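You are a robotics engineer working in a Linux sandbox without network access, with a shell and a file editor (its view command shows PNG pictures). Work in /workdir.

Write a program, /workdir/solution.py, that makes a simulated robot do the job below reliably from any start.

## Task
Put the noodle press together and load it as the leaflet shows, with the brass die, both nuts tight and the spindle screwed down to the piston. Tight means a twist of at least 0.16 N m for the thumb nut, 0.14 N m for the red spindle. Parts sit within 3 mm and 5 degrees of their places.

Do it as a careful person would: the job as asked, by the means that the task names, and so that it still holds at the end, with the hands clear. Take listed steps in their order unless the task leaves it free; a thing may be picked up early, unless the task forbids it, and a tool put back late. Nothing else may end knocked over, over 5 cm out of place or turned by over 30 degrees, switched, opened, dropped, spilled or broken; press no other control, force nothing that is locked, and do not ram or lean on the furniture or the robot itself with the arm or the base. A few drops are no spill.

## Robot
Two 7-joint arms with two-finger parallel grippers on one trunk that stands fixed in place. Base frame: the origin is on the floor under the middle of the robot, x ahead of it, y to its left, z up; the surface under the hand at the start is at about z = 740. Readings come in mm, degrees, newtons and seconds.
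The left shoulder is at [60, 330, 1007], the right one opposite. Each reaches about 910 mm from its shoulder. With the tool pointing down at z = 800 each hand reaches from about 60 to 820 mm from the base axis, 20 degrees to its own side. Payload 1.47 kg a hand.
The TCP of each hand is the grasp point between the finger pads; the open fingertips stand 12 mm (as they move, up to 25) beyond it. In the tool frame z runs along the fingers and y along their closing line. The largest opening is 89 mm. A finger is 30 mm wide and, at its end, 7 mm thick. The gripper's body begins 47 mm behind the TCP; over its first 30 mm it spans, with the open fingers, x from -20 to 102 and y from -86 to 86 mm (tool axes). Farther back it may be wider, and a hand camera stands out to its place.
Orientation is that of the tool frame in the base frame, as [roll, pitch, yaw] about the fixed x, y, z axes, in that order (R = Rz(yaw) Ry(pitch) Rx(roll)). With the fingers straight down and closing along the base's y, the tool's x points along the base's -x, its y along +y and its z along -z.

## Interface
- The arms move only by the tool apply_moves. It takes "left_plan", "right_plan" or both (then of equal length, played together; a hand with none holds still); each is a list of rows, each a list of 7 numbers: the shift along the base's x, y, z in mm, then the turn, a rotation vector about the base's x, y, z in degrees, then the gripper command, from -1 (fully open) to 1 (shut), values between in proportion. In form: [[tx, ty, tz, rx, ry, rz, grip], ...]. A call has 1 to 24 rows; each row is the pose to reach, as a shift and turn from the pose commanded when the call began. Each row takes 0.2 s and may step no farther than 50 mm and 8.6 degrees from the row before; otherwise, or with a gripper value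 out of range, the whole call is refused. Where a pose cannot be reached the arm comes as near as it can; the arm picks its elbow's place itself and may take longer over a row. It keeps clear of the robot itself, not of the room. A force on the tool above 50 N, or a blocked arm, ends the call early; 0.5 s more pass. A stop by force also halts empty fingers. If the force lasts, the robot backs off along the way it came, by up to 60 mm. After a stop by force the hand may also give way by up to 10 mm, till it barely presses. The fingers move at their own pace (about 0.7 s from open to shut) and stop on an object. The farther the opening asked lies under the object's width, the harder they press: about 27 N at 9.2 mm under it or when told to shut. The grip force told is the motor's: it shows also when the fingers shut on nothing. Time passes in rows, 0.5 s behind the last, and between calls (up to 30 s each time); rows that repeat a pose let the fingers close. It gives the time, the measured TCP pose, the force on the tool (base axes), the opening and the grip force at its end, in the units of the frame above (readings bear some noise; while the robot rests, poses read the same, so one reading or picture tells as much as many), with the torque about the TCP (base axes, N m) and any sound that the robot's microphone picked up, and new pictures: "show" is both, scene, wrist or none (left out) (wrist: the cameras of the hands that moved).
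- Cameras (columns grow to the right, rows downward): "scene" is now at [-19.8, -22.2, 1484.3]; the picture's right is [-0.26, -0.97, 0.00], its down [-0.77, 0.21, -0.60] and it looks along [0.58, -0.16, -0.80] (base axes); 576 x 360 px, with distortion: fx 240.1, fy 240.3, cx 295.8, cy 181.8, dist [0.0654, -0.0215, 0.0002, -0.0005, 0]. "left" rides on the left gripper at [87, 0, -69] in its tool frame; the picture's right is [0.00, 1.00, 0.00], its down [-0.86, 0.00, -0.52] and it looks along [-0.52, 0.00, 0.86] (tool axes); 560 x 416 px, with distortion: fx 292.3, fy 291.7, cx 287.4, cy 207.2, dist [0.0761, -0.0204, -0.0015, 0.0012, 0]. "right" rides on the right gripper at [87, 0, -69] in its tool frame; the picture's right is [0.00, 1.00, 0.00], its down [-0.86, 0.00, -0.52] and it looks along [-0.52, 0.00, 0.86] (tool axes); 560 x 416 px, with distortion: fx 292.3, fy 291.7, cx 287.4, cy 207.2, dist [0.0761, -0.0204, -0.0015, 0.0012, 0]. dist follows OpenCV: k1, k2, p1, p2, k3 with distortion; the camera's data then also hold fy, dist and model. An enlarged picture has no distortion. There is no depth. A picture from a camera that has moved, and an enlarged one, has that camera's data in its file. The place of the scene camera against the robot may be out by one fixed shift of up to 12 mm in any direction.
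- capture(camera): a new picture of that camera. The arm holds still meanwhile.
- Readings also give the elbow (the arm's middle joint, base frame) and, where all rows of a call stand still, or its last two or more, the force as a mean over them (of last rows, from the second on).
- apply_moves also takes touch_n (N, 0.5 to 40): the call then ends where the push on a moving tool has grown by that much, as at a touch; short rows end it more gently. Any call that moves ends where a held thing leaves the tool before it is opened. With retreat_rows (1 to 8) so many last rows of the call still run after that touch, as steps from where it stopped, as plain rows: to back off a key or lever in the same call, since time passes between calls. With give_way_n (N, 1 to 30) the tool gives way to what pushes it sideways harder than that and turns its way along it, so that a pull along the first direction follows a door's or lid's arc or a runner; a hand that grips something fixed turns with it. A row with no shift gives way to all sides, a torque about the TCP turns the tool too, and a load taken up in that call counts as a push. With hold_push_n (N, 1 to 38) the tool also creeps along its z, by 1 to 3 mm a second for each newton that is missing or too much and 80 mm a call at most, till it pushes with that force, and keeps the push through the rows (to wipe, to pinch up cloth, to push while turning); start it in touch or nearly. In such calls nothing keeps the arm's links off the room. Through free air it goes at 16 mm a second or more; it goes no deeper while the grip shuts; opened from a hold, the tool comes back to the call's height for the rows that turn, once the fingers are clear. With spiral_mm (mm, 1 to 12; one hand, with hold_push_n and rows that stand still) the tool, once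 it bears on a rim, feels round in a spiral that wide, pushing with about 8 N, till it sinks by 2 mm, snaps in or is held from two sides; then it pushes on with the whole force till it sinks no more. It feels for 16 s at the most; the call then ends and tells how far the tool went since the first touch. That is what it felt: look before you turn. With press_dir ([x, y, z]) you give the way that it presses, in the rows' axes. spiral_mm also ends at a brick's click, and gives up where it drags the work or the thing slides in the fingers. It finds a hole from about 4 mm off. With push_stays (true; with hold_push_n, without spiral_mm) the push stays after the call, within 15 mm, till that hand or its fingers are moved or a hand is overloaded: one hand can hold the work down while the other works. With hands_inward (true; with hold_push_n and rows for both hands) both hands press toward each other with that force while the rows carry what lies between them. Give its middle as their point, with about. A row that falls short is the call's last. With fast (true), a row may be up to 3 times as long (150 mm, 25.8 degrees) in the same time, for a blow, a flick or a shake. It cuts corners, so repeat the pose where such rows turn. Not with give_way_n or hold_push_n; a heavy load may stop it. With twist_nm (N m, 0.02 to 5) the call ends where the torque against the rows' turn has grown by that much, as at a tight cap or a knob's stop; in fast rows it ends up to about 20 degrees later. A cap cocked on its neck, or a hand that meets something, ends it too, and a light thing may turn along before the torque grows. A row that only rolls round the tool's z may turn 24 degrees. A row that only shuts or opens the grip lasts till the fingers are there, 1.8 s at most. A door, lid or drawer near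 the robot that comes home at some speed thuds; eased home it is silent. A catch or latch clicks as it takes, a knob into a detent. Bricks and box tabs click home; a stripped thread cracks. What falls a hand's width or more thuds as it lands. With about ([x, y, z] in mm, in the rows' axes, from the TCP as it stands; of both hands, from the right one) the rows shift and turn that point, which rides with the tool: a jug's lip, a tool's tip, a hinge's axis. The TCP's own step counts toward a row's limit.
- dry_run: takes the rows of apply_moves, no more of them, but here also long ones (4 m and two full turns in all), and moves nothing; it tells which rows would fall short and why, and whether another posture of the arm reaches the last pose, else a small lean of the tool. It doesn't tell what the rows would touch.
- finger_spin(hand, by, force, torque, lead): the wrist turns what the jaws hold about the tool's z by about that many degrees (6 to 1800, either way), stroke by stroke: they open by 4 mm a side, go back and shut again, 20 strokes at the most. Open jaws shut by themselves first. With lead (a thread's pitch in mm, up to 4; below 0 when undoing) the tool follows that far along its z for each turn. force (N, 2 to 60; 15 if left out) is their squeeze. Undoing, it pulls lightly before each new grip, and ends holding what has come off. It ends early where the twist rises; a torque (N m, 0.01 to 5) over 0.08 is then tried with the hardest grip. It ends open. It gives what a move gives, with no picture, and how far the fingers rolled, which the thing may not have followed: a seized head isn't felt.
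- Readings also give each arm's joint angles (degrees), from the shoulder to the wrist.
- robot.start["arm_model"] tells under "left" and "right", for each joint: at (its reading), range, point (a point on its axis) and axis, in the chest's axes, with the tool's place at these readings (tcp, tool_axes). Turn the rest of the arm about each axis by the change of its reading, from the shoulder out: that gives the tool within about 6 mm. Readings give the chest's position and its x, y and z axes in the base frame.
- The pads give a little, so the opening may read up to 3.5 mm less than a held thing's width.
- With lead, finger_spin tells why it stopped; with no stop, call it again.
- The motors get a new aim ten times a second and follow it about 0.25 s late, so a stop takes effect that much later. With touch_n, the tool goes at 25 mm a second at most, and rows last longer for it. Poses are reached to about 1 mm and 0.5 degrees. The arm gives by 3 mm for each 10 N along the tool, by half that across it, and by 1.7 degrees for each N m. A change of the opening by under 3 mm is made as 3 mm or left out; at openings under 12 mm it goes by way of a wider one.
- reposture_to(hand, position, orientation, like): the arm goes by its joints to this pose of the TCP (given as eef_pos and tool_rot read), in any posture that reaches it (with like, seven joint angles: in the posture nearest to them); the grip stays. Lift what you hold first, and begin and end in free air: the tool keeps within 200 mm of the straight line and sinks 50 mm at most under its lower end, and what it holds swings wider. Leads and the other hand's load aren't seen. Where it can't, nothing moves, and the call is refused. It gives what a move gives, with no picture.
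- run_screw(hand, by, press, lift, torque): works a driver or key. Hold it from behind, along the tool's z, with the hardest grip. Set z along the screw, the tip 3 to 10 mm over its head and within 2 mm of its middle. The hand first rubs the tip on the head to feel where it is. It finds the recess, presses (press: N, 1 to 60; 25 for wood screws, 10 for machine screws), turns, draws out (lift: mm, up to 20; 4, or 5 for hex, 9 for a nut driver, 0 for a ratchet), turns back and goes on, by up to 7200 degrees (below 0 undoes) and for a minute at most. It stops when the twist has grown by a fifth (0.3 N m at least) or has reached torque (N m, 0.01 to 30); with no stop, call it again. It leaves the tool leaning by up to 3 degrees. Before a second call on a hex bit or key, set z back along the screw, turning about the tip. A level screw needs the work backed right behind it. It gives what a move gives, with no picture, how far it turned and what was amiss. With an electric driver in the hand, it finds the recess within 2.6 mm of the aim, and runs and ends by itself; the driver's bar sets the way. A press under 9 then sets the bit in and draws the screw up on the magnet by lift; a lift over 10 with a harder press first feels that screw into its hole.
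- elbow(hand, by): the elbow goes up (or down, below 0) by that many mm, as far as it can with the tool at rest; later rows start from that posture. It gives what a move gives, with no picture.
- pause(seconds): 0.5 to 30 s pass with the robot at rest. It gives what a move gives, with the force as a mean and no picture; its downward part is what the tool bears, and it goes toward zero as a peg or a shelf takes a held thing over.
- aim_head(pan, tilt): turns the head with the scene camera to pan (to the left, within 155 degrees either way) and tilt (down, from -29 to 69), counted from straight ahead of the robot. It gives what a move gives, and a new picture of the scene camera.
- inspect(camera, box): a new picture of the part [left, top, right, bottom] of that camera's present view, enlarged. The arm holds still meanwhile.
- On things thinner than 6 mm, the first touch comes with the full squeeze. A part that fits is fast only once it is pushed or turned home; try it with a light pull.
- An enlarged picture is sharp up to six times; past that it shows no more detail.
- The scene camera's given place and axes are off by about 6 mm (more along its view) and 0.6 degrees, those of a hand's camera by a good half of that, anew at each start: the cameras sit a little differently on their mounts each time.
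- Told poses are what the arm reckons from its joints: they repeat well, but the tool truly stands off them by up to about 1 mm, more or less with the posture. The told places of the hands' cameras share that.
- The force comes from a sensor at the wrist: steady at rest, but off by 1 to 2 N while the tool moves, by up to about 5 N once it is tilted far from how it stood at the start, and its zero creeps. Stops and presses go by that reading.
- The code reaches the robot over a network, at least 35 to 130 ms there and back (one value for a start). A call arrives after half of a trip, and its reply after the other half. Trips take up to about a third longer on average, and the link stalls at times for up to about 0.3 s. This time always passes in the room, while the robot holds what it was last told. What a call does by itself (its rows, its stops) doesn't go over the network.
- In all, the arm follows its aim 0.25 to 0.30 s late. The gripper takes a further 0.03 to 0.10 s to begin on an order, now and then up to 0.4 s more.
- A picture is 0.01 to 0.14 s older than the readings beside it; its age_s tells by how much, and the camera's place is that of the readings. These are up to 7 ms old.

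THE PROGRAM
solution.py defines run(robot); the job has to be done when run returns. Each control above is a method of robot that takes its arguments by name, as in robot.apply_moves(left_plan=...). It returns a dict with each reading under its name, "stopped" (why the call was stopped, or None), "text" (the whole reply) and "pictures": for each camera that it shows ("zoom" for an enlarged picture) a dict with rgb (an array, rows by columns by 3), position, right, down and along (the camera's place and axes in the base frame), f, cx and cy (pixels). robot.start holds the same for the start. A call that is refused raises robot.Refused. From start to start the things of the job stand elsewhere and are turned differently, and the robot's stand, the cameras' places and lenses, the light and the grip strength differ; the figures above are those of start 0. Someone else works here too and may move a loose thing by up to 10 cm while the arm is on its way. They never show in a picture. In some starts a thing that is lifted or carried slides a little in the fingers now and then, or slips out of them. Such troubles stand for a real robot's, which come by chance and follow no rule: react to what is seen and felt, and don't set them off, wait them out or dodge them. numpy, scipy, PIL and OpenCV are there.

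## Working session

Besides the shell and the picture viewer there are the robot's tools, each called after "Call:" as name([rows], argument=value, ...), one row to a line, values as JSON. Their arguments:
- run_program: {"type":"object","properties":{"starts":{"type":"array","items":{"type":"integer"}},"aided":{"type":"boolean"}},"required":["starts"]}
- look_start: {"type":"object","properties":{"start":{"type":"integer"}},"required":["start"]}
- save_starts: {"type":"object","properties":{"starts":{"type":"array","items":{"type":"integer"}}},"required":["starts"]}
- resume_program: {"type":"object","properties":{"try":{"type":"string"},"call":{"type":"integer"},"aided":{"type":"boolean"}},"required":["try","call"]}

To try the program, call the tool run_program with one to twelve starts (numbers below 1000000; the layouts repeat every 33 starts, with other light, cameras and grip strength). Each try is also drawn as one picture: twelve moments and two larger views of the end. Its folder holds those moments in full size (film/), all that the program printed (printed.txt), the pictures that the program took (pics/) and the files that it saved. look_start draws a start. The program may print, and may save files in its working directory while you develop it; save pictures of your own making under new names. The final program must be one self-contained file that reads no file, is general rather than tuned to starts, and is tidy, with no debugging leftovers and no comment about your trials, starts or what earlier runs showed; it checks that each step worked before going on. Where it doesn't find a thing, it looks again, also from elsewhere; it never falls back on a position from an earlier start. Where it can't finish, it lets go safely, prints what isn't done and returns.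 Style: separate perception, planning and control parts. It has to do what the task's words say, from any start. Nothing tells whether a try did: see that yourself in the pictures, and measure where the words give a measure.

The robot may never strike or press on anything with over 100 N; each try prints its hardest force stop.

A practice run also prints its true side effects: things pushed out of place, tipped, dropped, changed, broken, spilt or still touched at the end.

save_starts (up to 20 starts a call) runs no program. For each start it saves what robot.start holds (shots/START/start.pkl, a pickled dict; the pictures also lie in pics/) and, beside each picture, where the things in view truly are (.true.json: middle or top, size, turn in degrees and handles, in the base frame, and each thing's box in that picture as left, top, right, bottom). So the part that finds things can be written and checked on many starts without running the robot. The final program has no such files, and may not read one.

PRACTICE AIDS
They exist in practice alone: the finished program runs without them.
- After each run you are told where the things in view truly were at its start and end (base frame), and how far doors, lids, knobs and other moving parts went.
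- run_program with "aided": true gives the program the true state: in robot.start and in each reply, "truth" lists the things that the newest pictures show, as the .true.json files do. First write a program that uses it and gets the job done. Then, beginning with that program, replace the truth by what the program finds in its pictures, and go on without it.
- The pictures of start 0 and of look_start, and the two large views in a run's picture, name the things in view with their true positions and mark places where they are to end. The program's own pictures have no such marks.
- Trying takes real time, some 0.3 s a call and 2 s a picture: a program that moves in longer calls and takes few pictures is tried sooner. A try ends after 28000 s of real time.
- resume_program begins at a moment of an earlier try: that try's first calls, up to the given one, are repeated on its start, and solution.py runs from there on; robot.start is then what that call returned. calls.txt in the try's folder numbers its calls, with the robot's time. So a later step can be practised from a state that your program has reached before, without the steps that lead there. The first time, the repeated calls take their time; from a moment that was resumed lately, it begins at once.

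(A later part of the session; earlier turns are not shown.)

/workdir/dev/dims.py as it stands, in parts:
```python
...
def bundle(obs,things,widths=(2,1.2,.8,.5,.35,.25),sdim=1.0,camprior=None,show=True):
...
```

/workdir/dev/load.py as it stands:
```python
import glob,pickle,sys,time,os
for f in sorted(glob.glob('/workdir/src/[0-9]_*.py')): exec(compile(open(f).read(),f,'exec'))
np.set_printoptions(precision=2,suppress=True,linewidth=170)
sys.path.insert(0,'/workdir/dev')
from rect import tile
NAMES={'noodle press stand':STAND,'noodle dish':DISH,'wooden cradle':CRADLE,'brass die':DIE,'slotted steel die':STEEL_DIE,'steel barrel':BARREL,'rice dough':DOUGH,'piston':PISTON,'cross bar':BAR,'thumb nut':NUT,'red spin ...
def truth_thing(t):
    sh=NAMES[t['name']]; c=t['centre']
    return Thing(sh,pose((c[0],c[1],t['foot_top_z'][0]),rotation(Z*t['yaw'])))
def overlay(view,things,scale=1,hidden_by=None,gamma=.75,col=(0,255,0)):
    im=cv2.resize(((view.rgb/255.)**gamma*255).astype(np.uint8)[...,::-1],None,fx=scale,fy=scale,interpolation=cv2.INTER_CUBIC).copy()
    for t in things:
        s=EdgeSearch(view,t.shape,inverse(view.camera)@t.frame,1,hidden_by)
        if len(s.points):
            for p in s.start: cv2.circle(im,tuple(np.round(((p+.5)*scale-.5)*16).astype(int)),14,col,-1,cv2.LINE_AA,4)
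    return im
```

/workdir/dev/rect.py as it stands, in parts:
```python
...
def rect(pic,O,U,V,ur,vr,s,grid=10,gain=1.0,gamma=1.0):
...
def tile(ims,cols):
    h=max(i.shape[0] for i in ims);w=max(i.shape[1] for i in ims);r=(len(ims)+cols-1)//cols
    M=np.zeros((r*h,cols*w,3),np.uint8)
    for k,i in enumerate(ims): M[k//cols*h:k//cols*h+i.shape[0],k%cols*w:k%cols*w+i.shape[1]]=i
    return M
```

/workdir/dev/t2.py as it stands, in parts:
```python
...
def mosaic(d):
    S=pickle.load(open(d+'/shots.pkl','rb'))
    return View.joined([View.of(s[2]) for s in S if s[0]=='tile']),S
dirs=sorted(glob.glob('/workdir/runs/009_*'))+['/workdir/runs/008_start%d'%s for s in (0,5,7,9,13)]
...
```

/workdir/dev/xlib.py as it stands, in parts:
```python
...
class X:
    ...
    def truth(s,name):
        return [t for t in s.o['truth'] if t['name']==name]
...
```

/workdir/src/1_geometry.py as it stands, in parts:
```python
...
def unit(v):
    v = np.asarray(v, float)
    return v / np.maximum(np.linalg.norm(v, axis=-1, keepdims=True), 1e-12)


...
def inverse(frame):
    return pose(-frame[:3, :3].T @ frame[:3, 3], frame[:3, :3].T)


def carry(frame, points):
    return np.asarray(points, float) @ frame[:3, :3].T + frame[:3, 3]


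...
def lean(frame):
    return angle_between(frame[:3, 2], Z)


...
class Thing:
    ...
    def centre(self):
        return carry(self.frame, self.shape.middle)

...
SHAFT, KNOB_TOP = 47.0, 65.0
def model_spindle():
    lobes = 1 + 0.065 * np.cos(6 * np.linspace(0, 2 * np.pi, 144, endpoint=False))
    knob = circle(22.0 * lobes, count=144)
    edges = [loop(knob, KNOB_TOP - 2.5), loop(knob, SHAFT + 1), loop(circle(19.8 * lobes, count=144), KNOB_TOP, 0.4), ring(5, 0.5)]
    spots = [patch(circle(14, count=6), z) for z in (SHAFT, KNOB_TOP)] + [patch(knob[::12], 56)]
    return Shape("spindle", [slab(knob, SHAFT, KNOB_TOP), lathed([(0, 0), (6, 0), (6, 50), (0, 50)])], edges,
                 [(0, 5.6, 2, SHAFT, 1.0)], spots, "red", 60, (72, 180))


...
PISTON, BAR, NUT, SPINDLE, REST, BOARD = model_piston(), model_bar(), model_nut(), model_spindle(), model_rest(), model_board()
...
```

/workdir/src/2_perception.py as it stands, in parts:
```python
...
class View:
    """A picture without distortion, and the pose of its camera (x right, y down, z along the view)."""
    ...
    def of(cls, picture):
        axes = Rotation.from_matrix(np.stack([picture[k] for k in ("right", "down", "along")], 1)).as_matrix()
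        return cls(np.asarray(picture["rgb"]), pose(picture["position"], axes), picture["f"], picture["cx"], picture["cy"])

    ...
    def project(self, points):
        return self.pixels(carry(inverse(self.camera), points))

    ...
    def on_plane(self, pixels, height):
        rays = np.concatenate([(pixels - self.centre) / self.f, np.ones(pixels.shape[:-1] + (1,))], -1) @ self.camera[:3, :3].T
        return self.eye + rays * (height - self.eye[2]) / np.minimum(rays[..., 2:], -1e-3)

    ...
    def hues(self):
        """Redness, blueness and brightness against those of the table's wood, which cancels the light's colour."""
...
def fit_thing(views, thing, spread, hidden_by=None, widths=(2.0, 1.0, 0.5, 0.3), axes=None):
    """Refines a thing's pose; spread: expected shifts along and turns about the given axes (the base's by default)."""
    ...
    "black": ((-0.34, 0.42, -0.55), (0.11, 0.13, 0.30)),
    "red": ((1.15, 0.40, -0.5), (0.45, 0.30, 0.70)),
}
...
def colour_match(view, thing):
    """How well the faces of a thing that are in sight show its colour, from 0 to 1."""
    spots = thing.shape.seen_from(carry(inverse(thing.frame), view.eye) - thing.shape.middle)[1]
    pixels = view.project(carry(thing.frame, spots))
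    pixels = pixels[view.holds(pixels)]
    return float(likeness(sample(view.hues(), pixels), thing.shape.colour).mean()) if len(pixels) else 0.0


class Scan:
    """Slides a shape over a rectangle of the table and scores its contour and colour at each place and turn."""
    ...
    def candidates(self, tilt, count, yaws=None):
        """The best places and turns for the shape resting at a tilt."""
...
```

```bash
cd /workdir; cat > dev/t5.py <<'E'
exec(open('/workdir/dev/t2.py').read().split('if __name__')[0])
ims=[]
for d in dirs:
    v,S=mosaic(d); T=pickle.load(open(d+'/truth.pkl','rb'))
    if isinstance(T,dict): T=list(T.values())
    t=[t for t in T if t['name']=='red spindle'][0]
    p=v.project(np.array(t['centre'])).astype(int); c=v.rgb[p[1]-60:p[1]+60,p[0]-60:p[0]+60]; h=v.hues()[p[1]-60:p[1]+60,p[0]-60:p[0]+60].reshape(-1,3)
    r=h[h[:,0]>0.3]; print(d[-10:],t['centre'],t['yaw'],t['tilt'],len(r),np.percentile(r,10,0),np.median(r,0),np.percentile(r,90,0))
    ims.append(cv2.resize(c[...,::-1],None,fx=2,fy=2,interpolation=cv2.INTER_CUBIC))
    print([s[0] for s in S][7:])
A=tile(ims,7); ims=[]
for d in dirs[8:]:
    S=pickle.load(open(d+'/shots.pkl','rb'))
    ims+=[s[2]['rgb'][...,::-1] for s in S if 'spindle' in s[0]]
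B=tile(ims[:6],3); cv2.imwrite('/tmp/a.png',A);cv2.imwrite('/tmp/b.png',B)
E
python3 dev/t5.py
```

```text
009_start1 [576.0, -433.0, 756.0] -29.0 71 1753 [ 0.54  0.1  -0.64] [ 0.89  0.26 -0.5 ] [ 0.95  0.31 -0.26]
[]
09_start10 [604.0, -343.0, 756.0] 111.0 71 1170 [ 0.44 -0.06 -0.91] [ 0.83  0.06 -0.78] [ 0.96  0.41 -0.  ]
[]
09_start15 [512.0, -349.0, 756.0] 44.0 71 1280 [ 0.42 -0.05 -0.82] [ 0.79  0.14 -0.56] [ 0.87  0.49 -0.04]
[]
09_start17 [557.0, -265.0, 759.0] 63.0 76 964 [ 0.39 -0.08 -0.63] [ 0.62  0.26 -0.37] [0.88 0.44 0.01]
[]
09_start19 [667.0, 176.0, 756.0] -165.0 71 943 [ 0.41 -0.07 -1.19] [ 0.68  0.18 -0.63] [ 0.88  0.35 -0.1 ]
[]
009_start2 [650.0, -250.0, 756.0] 62.0 71 1022 [ 0.45 -0.05 -0.87] [ 0.88  0.1  -0.43] [ 1.14  0.3  -0.15]
[]
009_start3 [617.0, -200.0, 756.0] -162.0 71 802 [ 0.4  -0.   -0.88] [ 0.75  0.19 -0.54] [ 0.93  0.33 -0.18]
[]
009_start4 [371.0, -331.0, 756.0] -42.0 71 1939 [ 0.53 -0.03 -0.94] [ 0.89  0.08 -0.74] [ 1.04  0.3  -0.26]
[]
008_start0 [296.0, -316.0, 756.0] 177.0 71 2211 [ 0.47  0.03 -0.71] [ 0.87  0.14 -0.51] [ 0.98  0.4  -0.07]
['stand', 'stand', 'stand', 'stud', 'stud', 'thumb nut', 'red spindle', 'cross bar', 'rice dough', 'piston', 'thumb nut', 'steel barrel', 'noodle dish', 'wooden cradle', 'brass die']
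008_start5 [682.0, -217.0, 756.0] -138.0 71 533 [ 0.36 -0.01 -0.84] [ 0.55  0.23 -0.33] [ 0.87  0.48 -0.01]
['stand', 'stand', 'stand', 'stud', 'stud', 'cross bar', 'thumb nut', 'steel barrel', 'piston', 'thumb nut', 'noodle dish', 'brass die', 'wooden cradle', 'red spindle', 'rice dough']
008_start7 [701.0, -132.0, 756.0] 92.0 71 656 [ 0.39  0.04 -0.69] [ 0.68  0.25 -0.35] [ 0.88  0.38 -0.1 ]
['stand', 'stand', 'stand', 'stud', 'stud', 'thumb nut', 'cross bar', 'thumb nut', 'piston', 'steel barrel', 'noodle dish', 'brass die', 'wooden cradle', 'rice dough', 'red spindle']
008_start9 [713.0, -22.0, 756.0] 74.0 71 1337 [ 0.44 -0.14 -0.88] [ 0.74  0.09 -0.61] [ 0.84  0.45 -0.03]
['stand', 'stand', 'stand', 'stud', 'rice dough', 'noodle dish', 'wooden cradle', 'brass die', 'piston', 'steel barrel', 'cross bar', 'red spindle']
08_start13 [359.0, -295.0, 756.0] -154.0 71 3078 [ 0.55  0.14 -0.6 ] [ 0.89  0.23 -0.54] [ 1.    0.3  -0.25]
['stand', 'stand', 'stand', 'stud', 'stud', 'cross bar', 'rice dough', 'thumb nut', 'red spindle', 'steel barrel', 'thumb nut', 'piston', 'brass die', 'noodle dish', 'wooden cradle']
```

View /tmp/b.png

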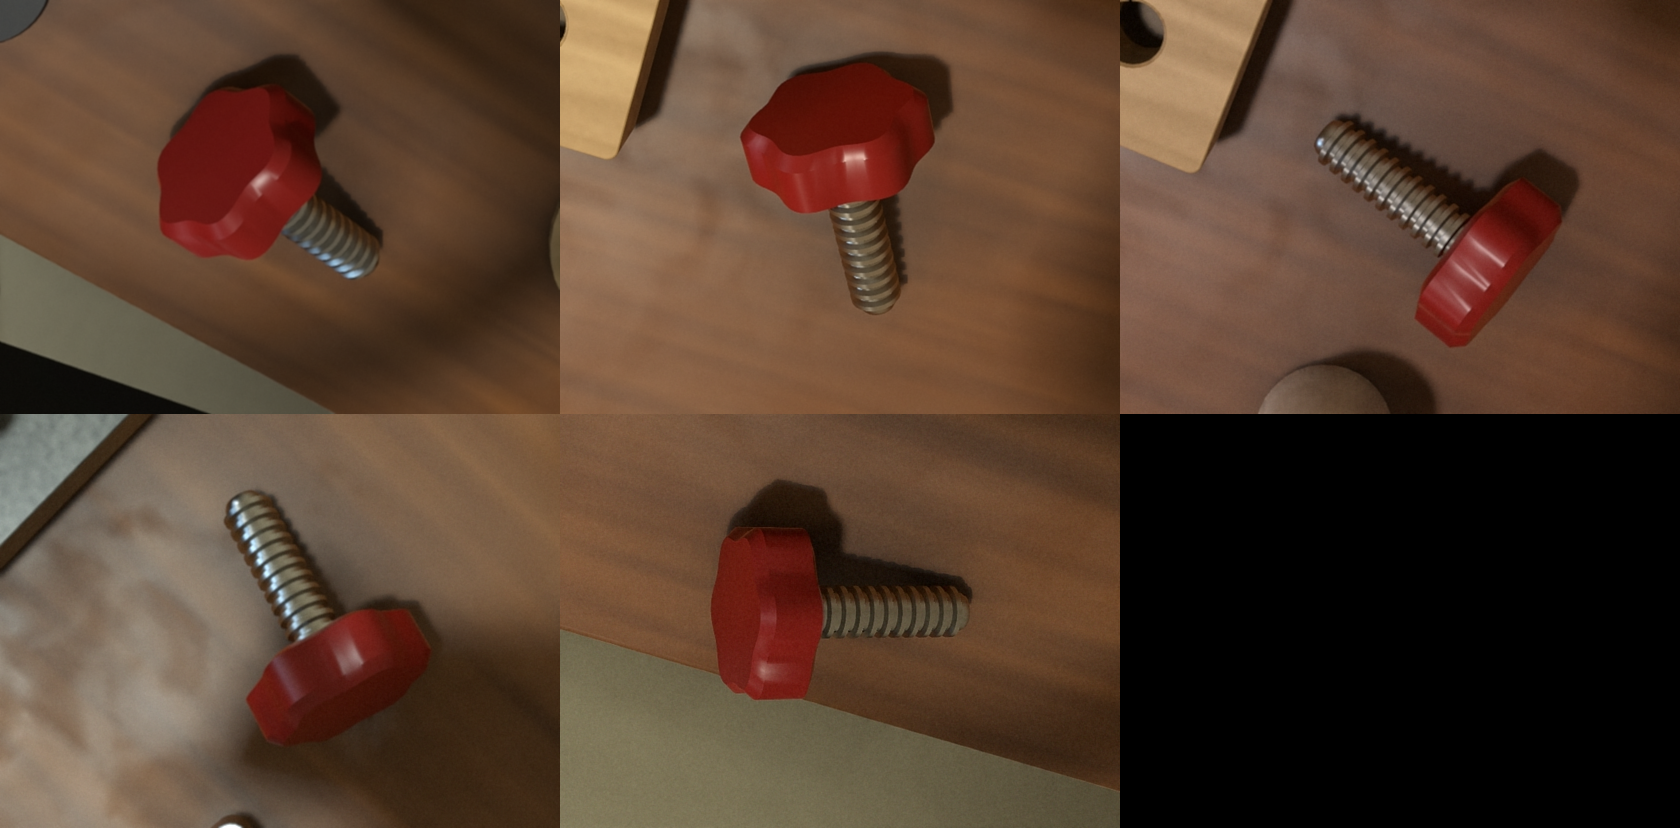

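```bash
cd /workdir; sed -i 's/"red": ((1.15, 0.40, -0.5), (0.45, 0.30, 0.70))/"red": ((0.82, 0.18, -0.55), (0.28, 0.22, 0.70))/' src/2_perception.py
cat > dev/t6.py <<'E'
exec(open('/workdir/dev/dims.py').read())
obs=[];things={};ims={}
for s in (0,5,7,9,13):
    d='/workdir/runs/008_start%d'%s
    S=pickle.load(open(d+'/shots.pkl','rb')); T=pickle.load(open(d+'/truth.pkl','rb'))
    if isinstance(T,dict): T=list(T.values())
    st=truth_thing([t for t in T if NAMES.get(t['name']) is STAND][0])
    sv=[(View.of(x[2]),x[1]) for x in S if x[0] in('stand','stud')]
    things[(s,'stand')]=(st,(1,1,0,0,0,.6))
    obs+=[(v,(s,c),(s,'stand'),None) for v,c in sv]
    for k,x in enumerate(S):
        if x[0] not in NAMES: continue
        v=View.of(x[2]); sh=NAMES[x[0]]
        c=v.on_plane(np.array([280,207.]),750)
        t=min([t for t in T if t['name']==x[0]],key=lambda t:np.hypot(*(np.array(t['centre'][:2])-c[:2])))
        if t['tilt']>3 and sh is not SPINDLE or t['foot_top_z'][0]>741: continue
        c=np.array(t['centre'][:2])
        f=Scan(v,sh,c-14,c+14).candidates(sh.tilts[0],1)[0]
        f=fit_thing([v],f,(3,3,3,0,0,4) if sh is not SPINDLE else (3,3,3,3,3,3))
        print(s,x[0],f.centre[:2]-c,round(f.centre[2],1),round(f.score,2),round(colour_match(v,f),2),round(lean(f.frame),1))
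        if f.score<.25: continue
        ims.setdefault(x[0],[]).append(overlay(v,[f]))
        if sh is not SPINDLE: f.frame[2,3]=740
        things[(s,k)]=(f,(3,3,0,0,0,2) if sh is not SPINDLE else (3,3,1,2,2,2)); obs.append((v,(s,x[1]),(s,k),None))
pickle.dump(ims,open('/tmp/ims.pkl','wb'))
r=bundle(obs,things,widths=(3,2,1.2,.8,.5,.35,.25,.25))
cv2.imwrite('/tmp/a.png',tile([ims[k][i] for k,i in (('red spindle',0),('red spindle',2),('red spindle',4),('brass die',0),('noodle dish',0),('cross bar',0),('piston',0),('wooden cradle',0),('thumb nut',0))],3))
E
python3 dev/t6.py | tail -62
```

```text
9 steel barrel [6.96 0.32] 775.4 0.87 0.48 0.0
9 cross bar [7.53 2.46] 750.5 0.66 0.21 0.0
9 red spindle [5.48 1.74] 755.6 0.39 0.32 72.4
13 cross bar [ 1.79 -0.73] 745.3 0.75 0.35 0.0
13 thumb nut [ 4.44 -0.01] 749.2 0.93 0.07 0.0
13 red spindle [ 4.56 -1.17] 754.8 0.51 0.67 71.1
13 steel barrel [ 2.78 -0.68] 773.1 0.85 0.68 0.0
13 thumb nut [4.46 1.23] 748.4 0.88 0.56 0.0
13 piston [3.73 1.2 ] 754.2 0.74 0.17 0.0
13 brass die [-5.74 -0.6 ] 746.4 0.73 0.83 0.0
13 noodle dish [-5.13 -0.28] 755.5 0.86 0.37 0.0
13 wooden cradle [-3.55 -1.72] 746.8 0.53 0.28 0.0
('barrel', 'ring', np.float64(21.7), np.float64(0.3)) dr 0.11 dz -0.16 sup 0.81 n 64
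('barrel', 'ring', np.float64(21.9), np.float64(69.3)) dr 0.02 dz 0.12 sup 0.96 n 275
('barrel', 'ring', np.float64(24.0), np.float64(0.3)) dr -0.04 dz -0.02 sup 0.72 n 137
('barrel', 'ring', np.float64(24.0), np.float64(69.5)) dr -2.07 dz -0.09 sup 0.96 n 300
('barrel', 'shaft', np.float64(24.0), 0) dr -0.06 dz -0.00 sup 0.84 n 280
('brass die', 'ring', np.float64(24.6), np.float64(12.0)) dr 0.20 dz 0.46 sup 0.98 n 158
('brass die', 'ring', np.float64(24.6), np.float64(18.0)) dr 0.03 dz 0.13 sup 0.96 n 305
('brass die', 'ring', np.float64(26.5), np.float64(20.0)) dr -0.59 dz -0.41 sup 0.94 n 330
('brass die', 'ring', np.float64(28.5), np.float64(8.0)) dr -0.03 dz -0.14 sup 0.92 n 171
('brass die', 'ring', np.float64(28.5), np.float64(19.8)) dr -0.04 dz -0.82 sup 0.87 n 355
('brass die', 'shaft', np.float64(28.5), 0) dr -0.08 dz -0.00 sup 0.86 n 50
('cradle', 'loop', 0, np.float64(0.0)) dr -0.43 dz -0.40 sup 0.45 n 404
('cradle', 'loop', 0, np.float64(16.0)) dr -0.73 dz 0.29 sup 0.57 n 930
('cradle', 'ring', np.float64(6.6), np.float64(15.5)) dr -0.18 dz 0.01 sup 0.81 n 200
('cradle', 'ring', np.float64(23.5), np.float64(0.0)) dr 0.28 dz 0.38 sup 0.71 n 154
('cradle', 'ring', np.float64(23.5), np.float64(15.5)) dr 0.45 dz -0.50 sup 0.82 n 295
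('cross bar', 'loop', 0, np.float64(0.0)) dr -0.03 dz -1.53 sup 0.55 n 406
('cross bar', 'loop', 0, np.float64(13.7)) dr 0.02 dz 0.03 sup 0.92 n 865
('cross bar', 'ring', np.float64(4.6), np.float64(13.0)) dr -0.25 dz 0.32 sup 0.71 n 200
('cross bar', 'ring', np.float64(5.5), np.float64(14.0)) dr -1.13 dz -0.62 sup 0.71 n 200
('cross bar', 'ring', np.float64(7.2), np.float64(17.0)) dr 0.94 dz 0.01 sup 0.64 n 100
('cross bar', 'ring', np.float64(11.5), np.float64(16.6)) dr 0.60 dz -1.13 sup 0.80 n 140
('dish', 'ring', np.float64(42.3), np.float64(38.0)) dr 1.86 dz 0.45 sup 0.70 n 530
('dish', 'ring', np.float64(44.0), np.float64(26.0)) dr 0.44 dz -0.39 sup 0.69 n 208
('dish', 'ring', np.float64(45.5), np.float64(37.5)) dr -0.43 dz -0.49 sup 0.98 n 570
('dough', 'ring', np.float64(19.3), np.float64(0.4)) dr -0.48 dz 0.58 sup 0.94 n 74
('dough', 'ring', np.float64(19.3), np.float64(52.6)) dr -0.44 dz -0.91 sup 0.94 n 192
('dough', 'shaft', np.float64(19.5), 0) dr 0.25 dz 0.00 sup 0.90 n 152
('piston', 'ring', np.float64(8.8), np.float64(33.4)) dr 0.19 dz -0.30 sup 0.86 n 110
('piston', 'ring', np.float64(20.8), np.float64(1.0)) dr -0.21 dz 0.19 sup 0.60 n 100
('piston', 'ring', np.float64(20.8), np.float64(16.5)) dr -0.69 dz -0.40 sup 0.91 n 260
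('piston', 'shaft', np.float64(9.0), 0) dr -0.08 dz -0.00 sup 0.85 n 60
('piston', 'shaft', np.float64(21.0), 0) dr -0.25 dz 0.00 sup 0.87 n 60
('spindle', 'loop', 0, np.float64(48.0)) dr -0.17 dz 0.04 sup 0.65 n 135
('spindle', 'loop', 0, np.float64(62.5)) dr -1.79 dz 1.48 sup 0.59 n 144
('spindle', 'loop', 0, np.float64(65.0)) dr 0.06 dz -1.04 sup 0.64 n 255
('stand', 'loop', 0, np.float64(0.3)) dr -0.34 dz 0.09 sup 0.64 n 1026
('stand', 'loop', 0, np.float64(27.5)) dr 0.02 dz -0.03 sup 0.70 n 4284
('stand', 'ring', np.float64(3.0), np.float64(215.0)) dr -0.07 dz 0.46 sup 0.55 n 652
('stand', 'ring', np.float64(4.0), np.float64(213.7)) dr -0.01 dz 0.22 sup 0.48 n 633
('stand', 'ring', np.float64(6.0), np.float64(186.0)) dr -0.04 dz 0.68 sup 0.67 n 587
('stand', 'ring', np.float64(9.0), np.float64(76.0)) dr -0.02 dz 0.00 sup 0.55 n 501
('stand', 'ring', np.float64(28.6), np.float64(27.5)) dr 0.10 dz -1.40 sup 0.58 n 1268
('stand', 'shaft', np.float64(4.0), 0) dr 0.03 dz 0.00 sup 0.64 n 664
('stand', 'shaft', np.float64(6.0), 0) dr -0.21 dz -0.01 sup 0.61 n 3041
('stand', 'shaft', np.float64(9.0), 0) dr -0.24 dz -0.01 sup 0.50 n 1106
('thumb nut', 'ring', np.float64(4.8), np.float64(17.0)) dr 0.07 dz -0.17 sup 0.98 n 160
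('thumb nut', 'ring', np.float64(14.0), np.float64(17.0)) dr 0.09 dz -0.16 sup 0.92 n 280
('thumb nut', 'ring', np.float64(14.7), np.float64(7.3)) dr 0.36 dz -0.20 sup 0.87 n 45
('thumb nut', 'ring', np.float64(14.8), np.float64(16.0)) dr -0.70 dz 0.78 sup 0.91 n 296
```

View /tmp/a.png

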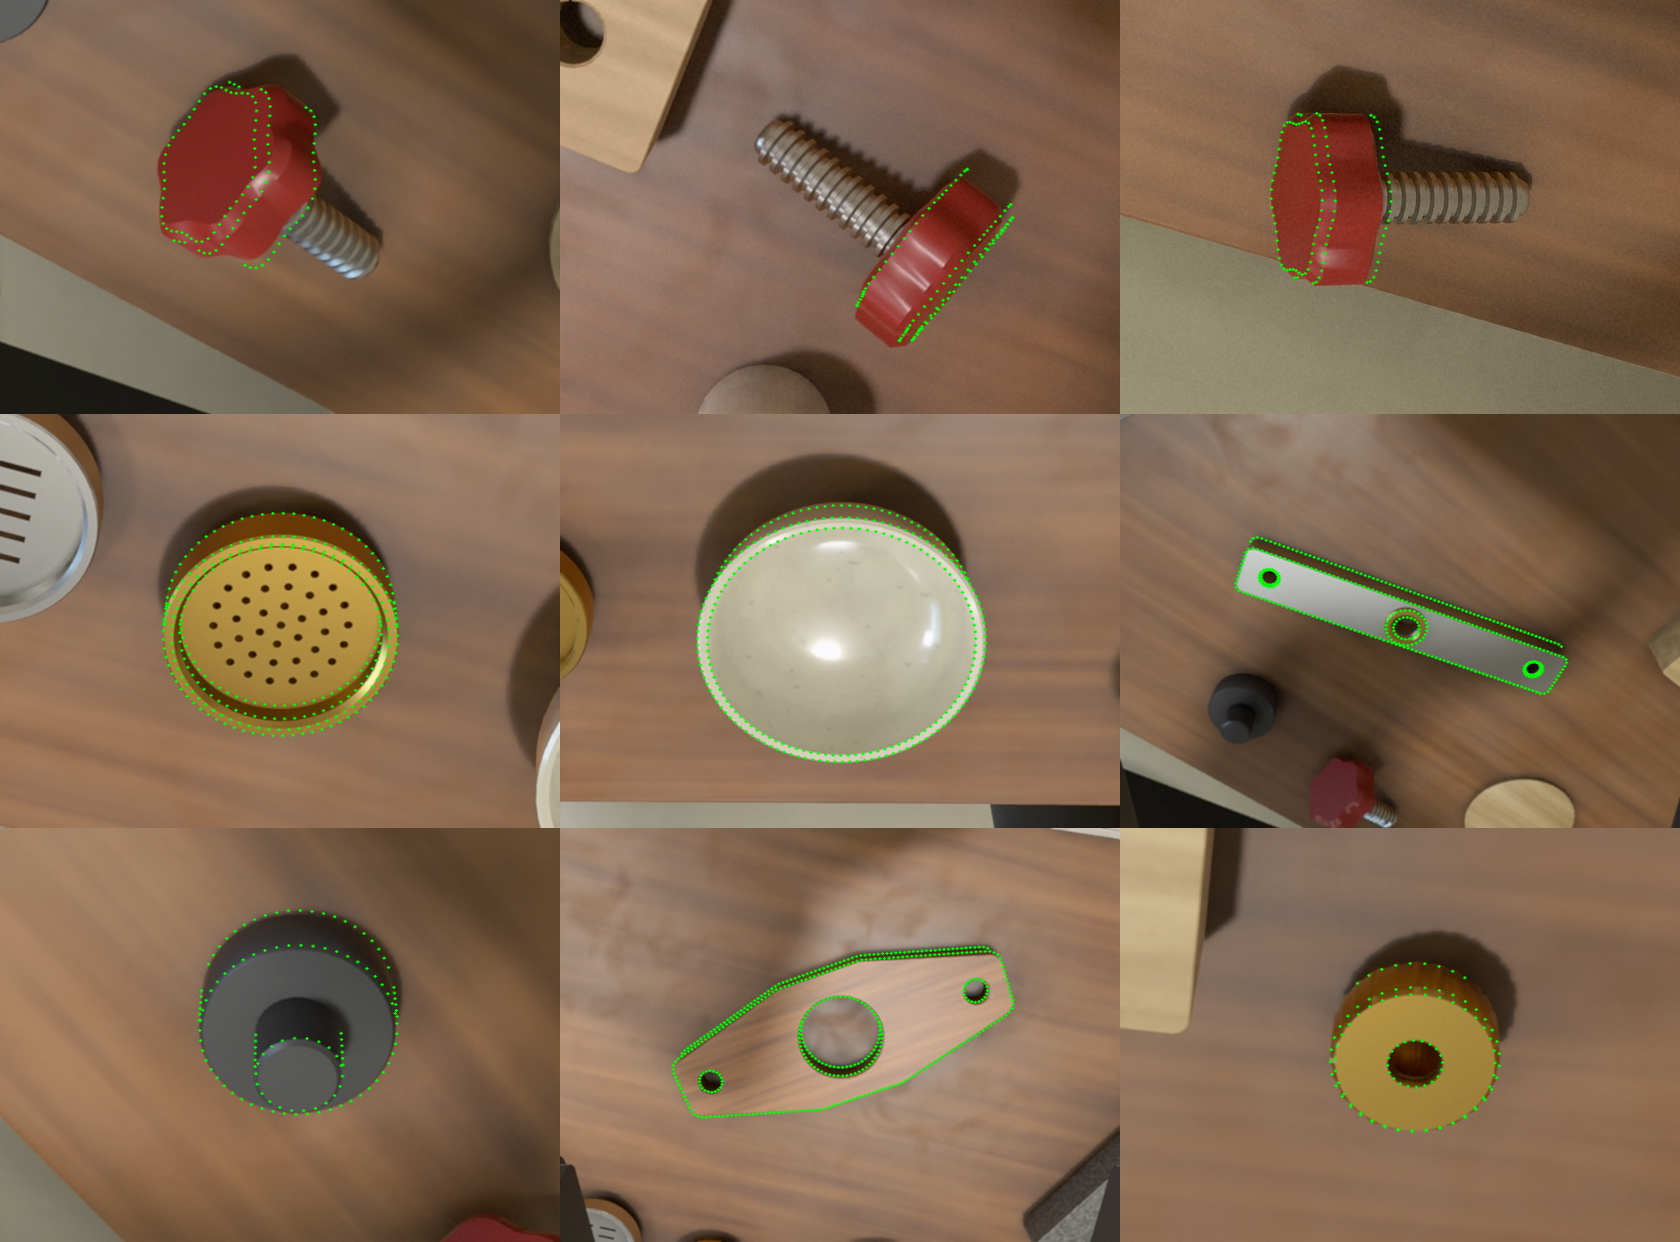

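```bash
cd /workdir; python3 - <<'E'
p='/workdir/src/1_geometry.py'
s=open(p).read()
s=s.replace("[(0, 5.6, 2, SHAFT, 1.0)]","[(0, 6, 2, SHAFT, 1.0)]")
open(p,'w').write(s)
E
cat > dev/t7.py <<'E'
exec(open('/workdir/dev/dims.py').read())
from rect import rect
ims=[];im2=[]
for s in (0,5,7,13):
    d='/workdir/runs/008_start%d'%s
    S=pickle.load(open(d+'/shots.pkl','rb')); T=pickle.load(open(d+'/truth.pkl','rb'))
    if isinstance(T,dict): T=list(T.values())
    x=[x for x in S if x[0]=='red spindle'][0]; v=View.of(x[2]); t=[t for t in T if t['name']==x[0]][0]; c=np.array(t['centre'][:2])
    f=Scan(v,SPINDLE,c-14,c+14).candidates(72,1)[0]; f=fit_thing([v],f,(3,3,3,3,3,3)); F=f.frame
    e=carry(inverse(F),v.eye); print(s,f.score,e,lean(F),t['yaw'],F[:3,2])
    side=unit(np.cross(Z,e))
    ims.append(rect(x[2],F[:3,3],F[:3,:3]@side,F[:3,2],(-30,30),(-6,72),7,grid=5,gamma=.7))
    im2.append(rect(x[2],carry(F,(0,0,65)),F[:3,0],F[:3,1],(-30,30),(-30,30),7,grid=5,gamma=.6))
cv2.imwrite('/tmp/a.png',tile(ims+im2,4))
E
python3 dev/t7.py
```

```text
0 0.31575710217983605 [-124.85  271.26  281.52] 71.57188163609425 177.0 [0.4  0.86 0.32]
5 0.49801486233882003 [-24.37 308.68 232.62] 72.78201579133834 -138.0 [0.69 0.67 0.3 ]
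7 0.4634718170849991 [ 78.12 357.2   71.72] 73.38894908693437 92.0 [ 0.01 -0.96  0.29]
13 0.3804766942030566 [-201.16  297.51  180.92] 72.43756130479287 -154.0 [-0.21  0.93  0.3 ]
```

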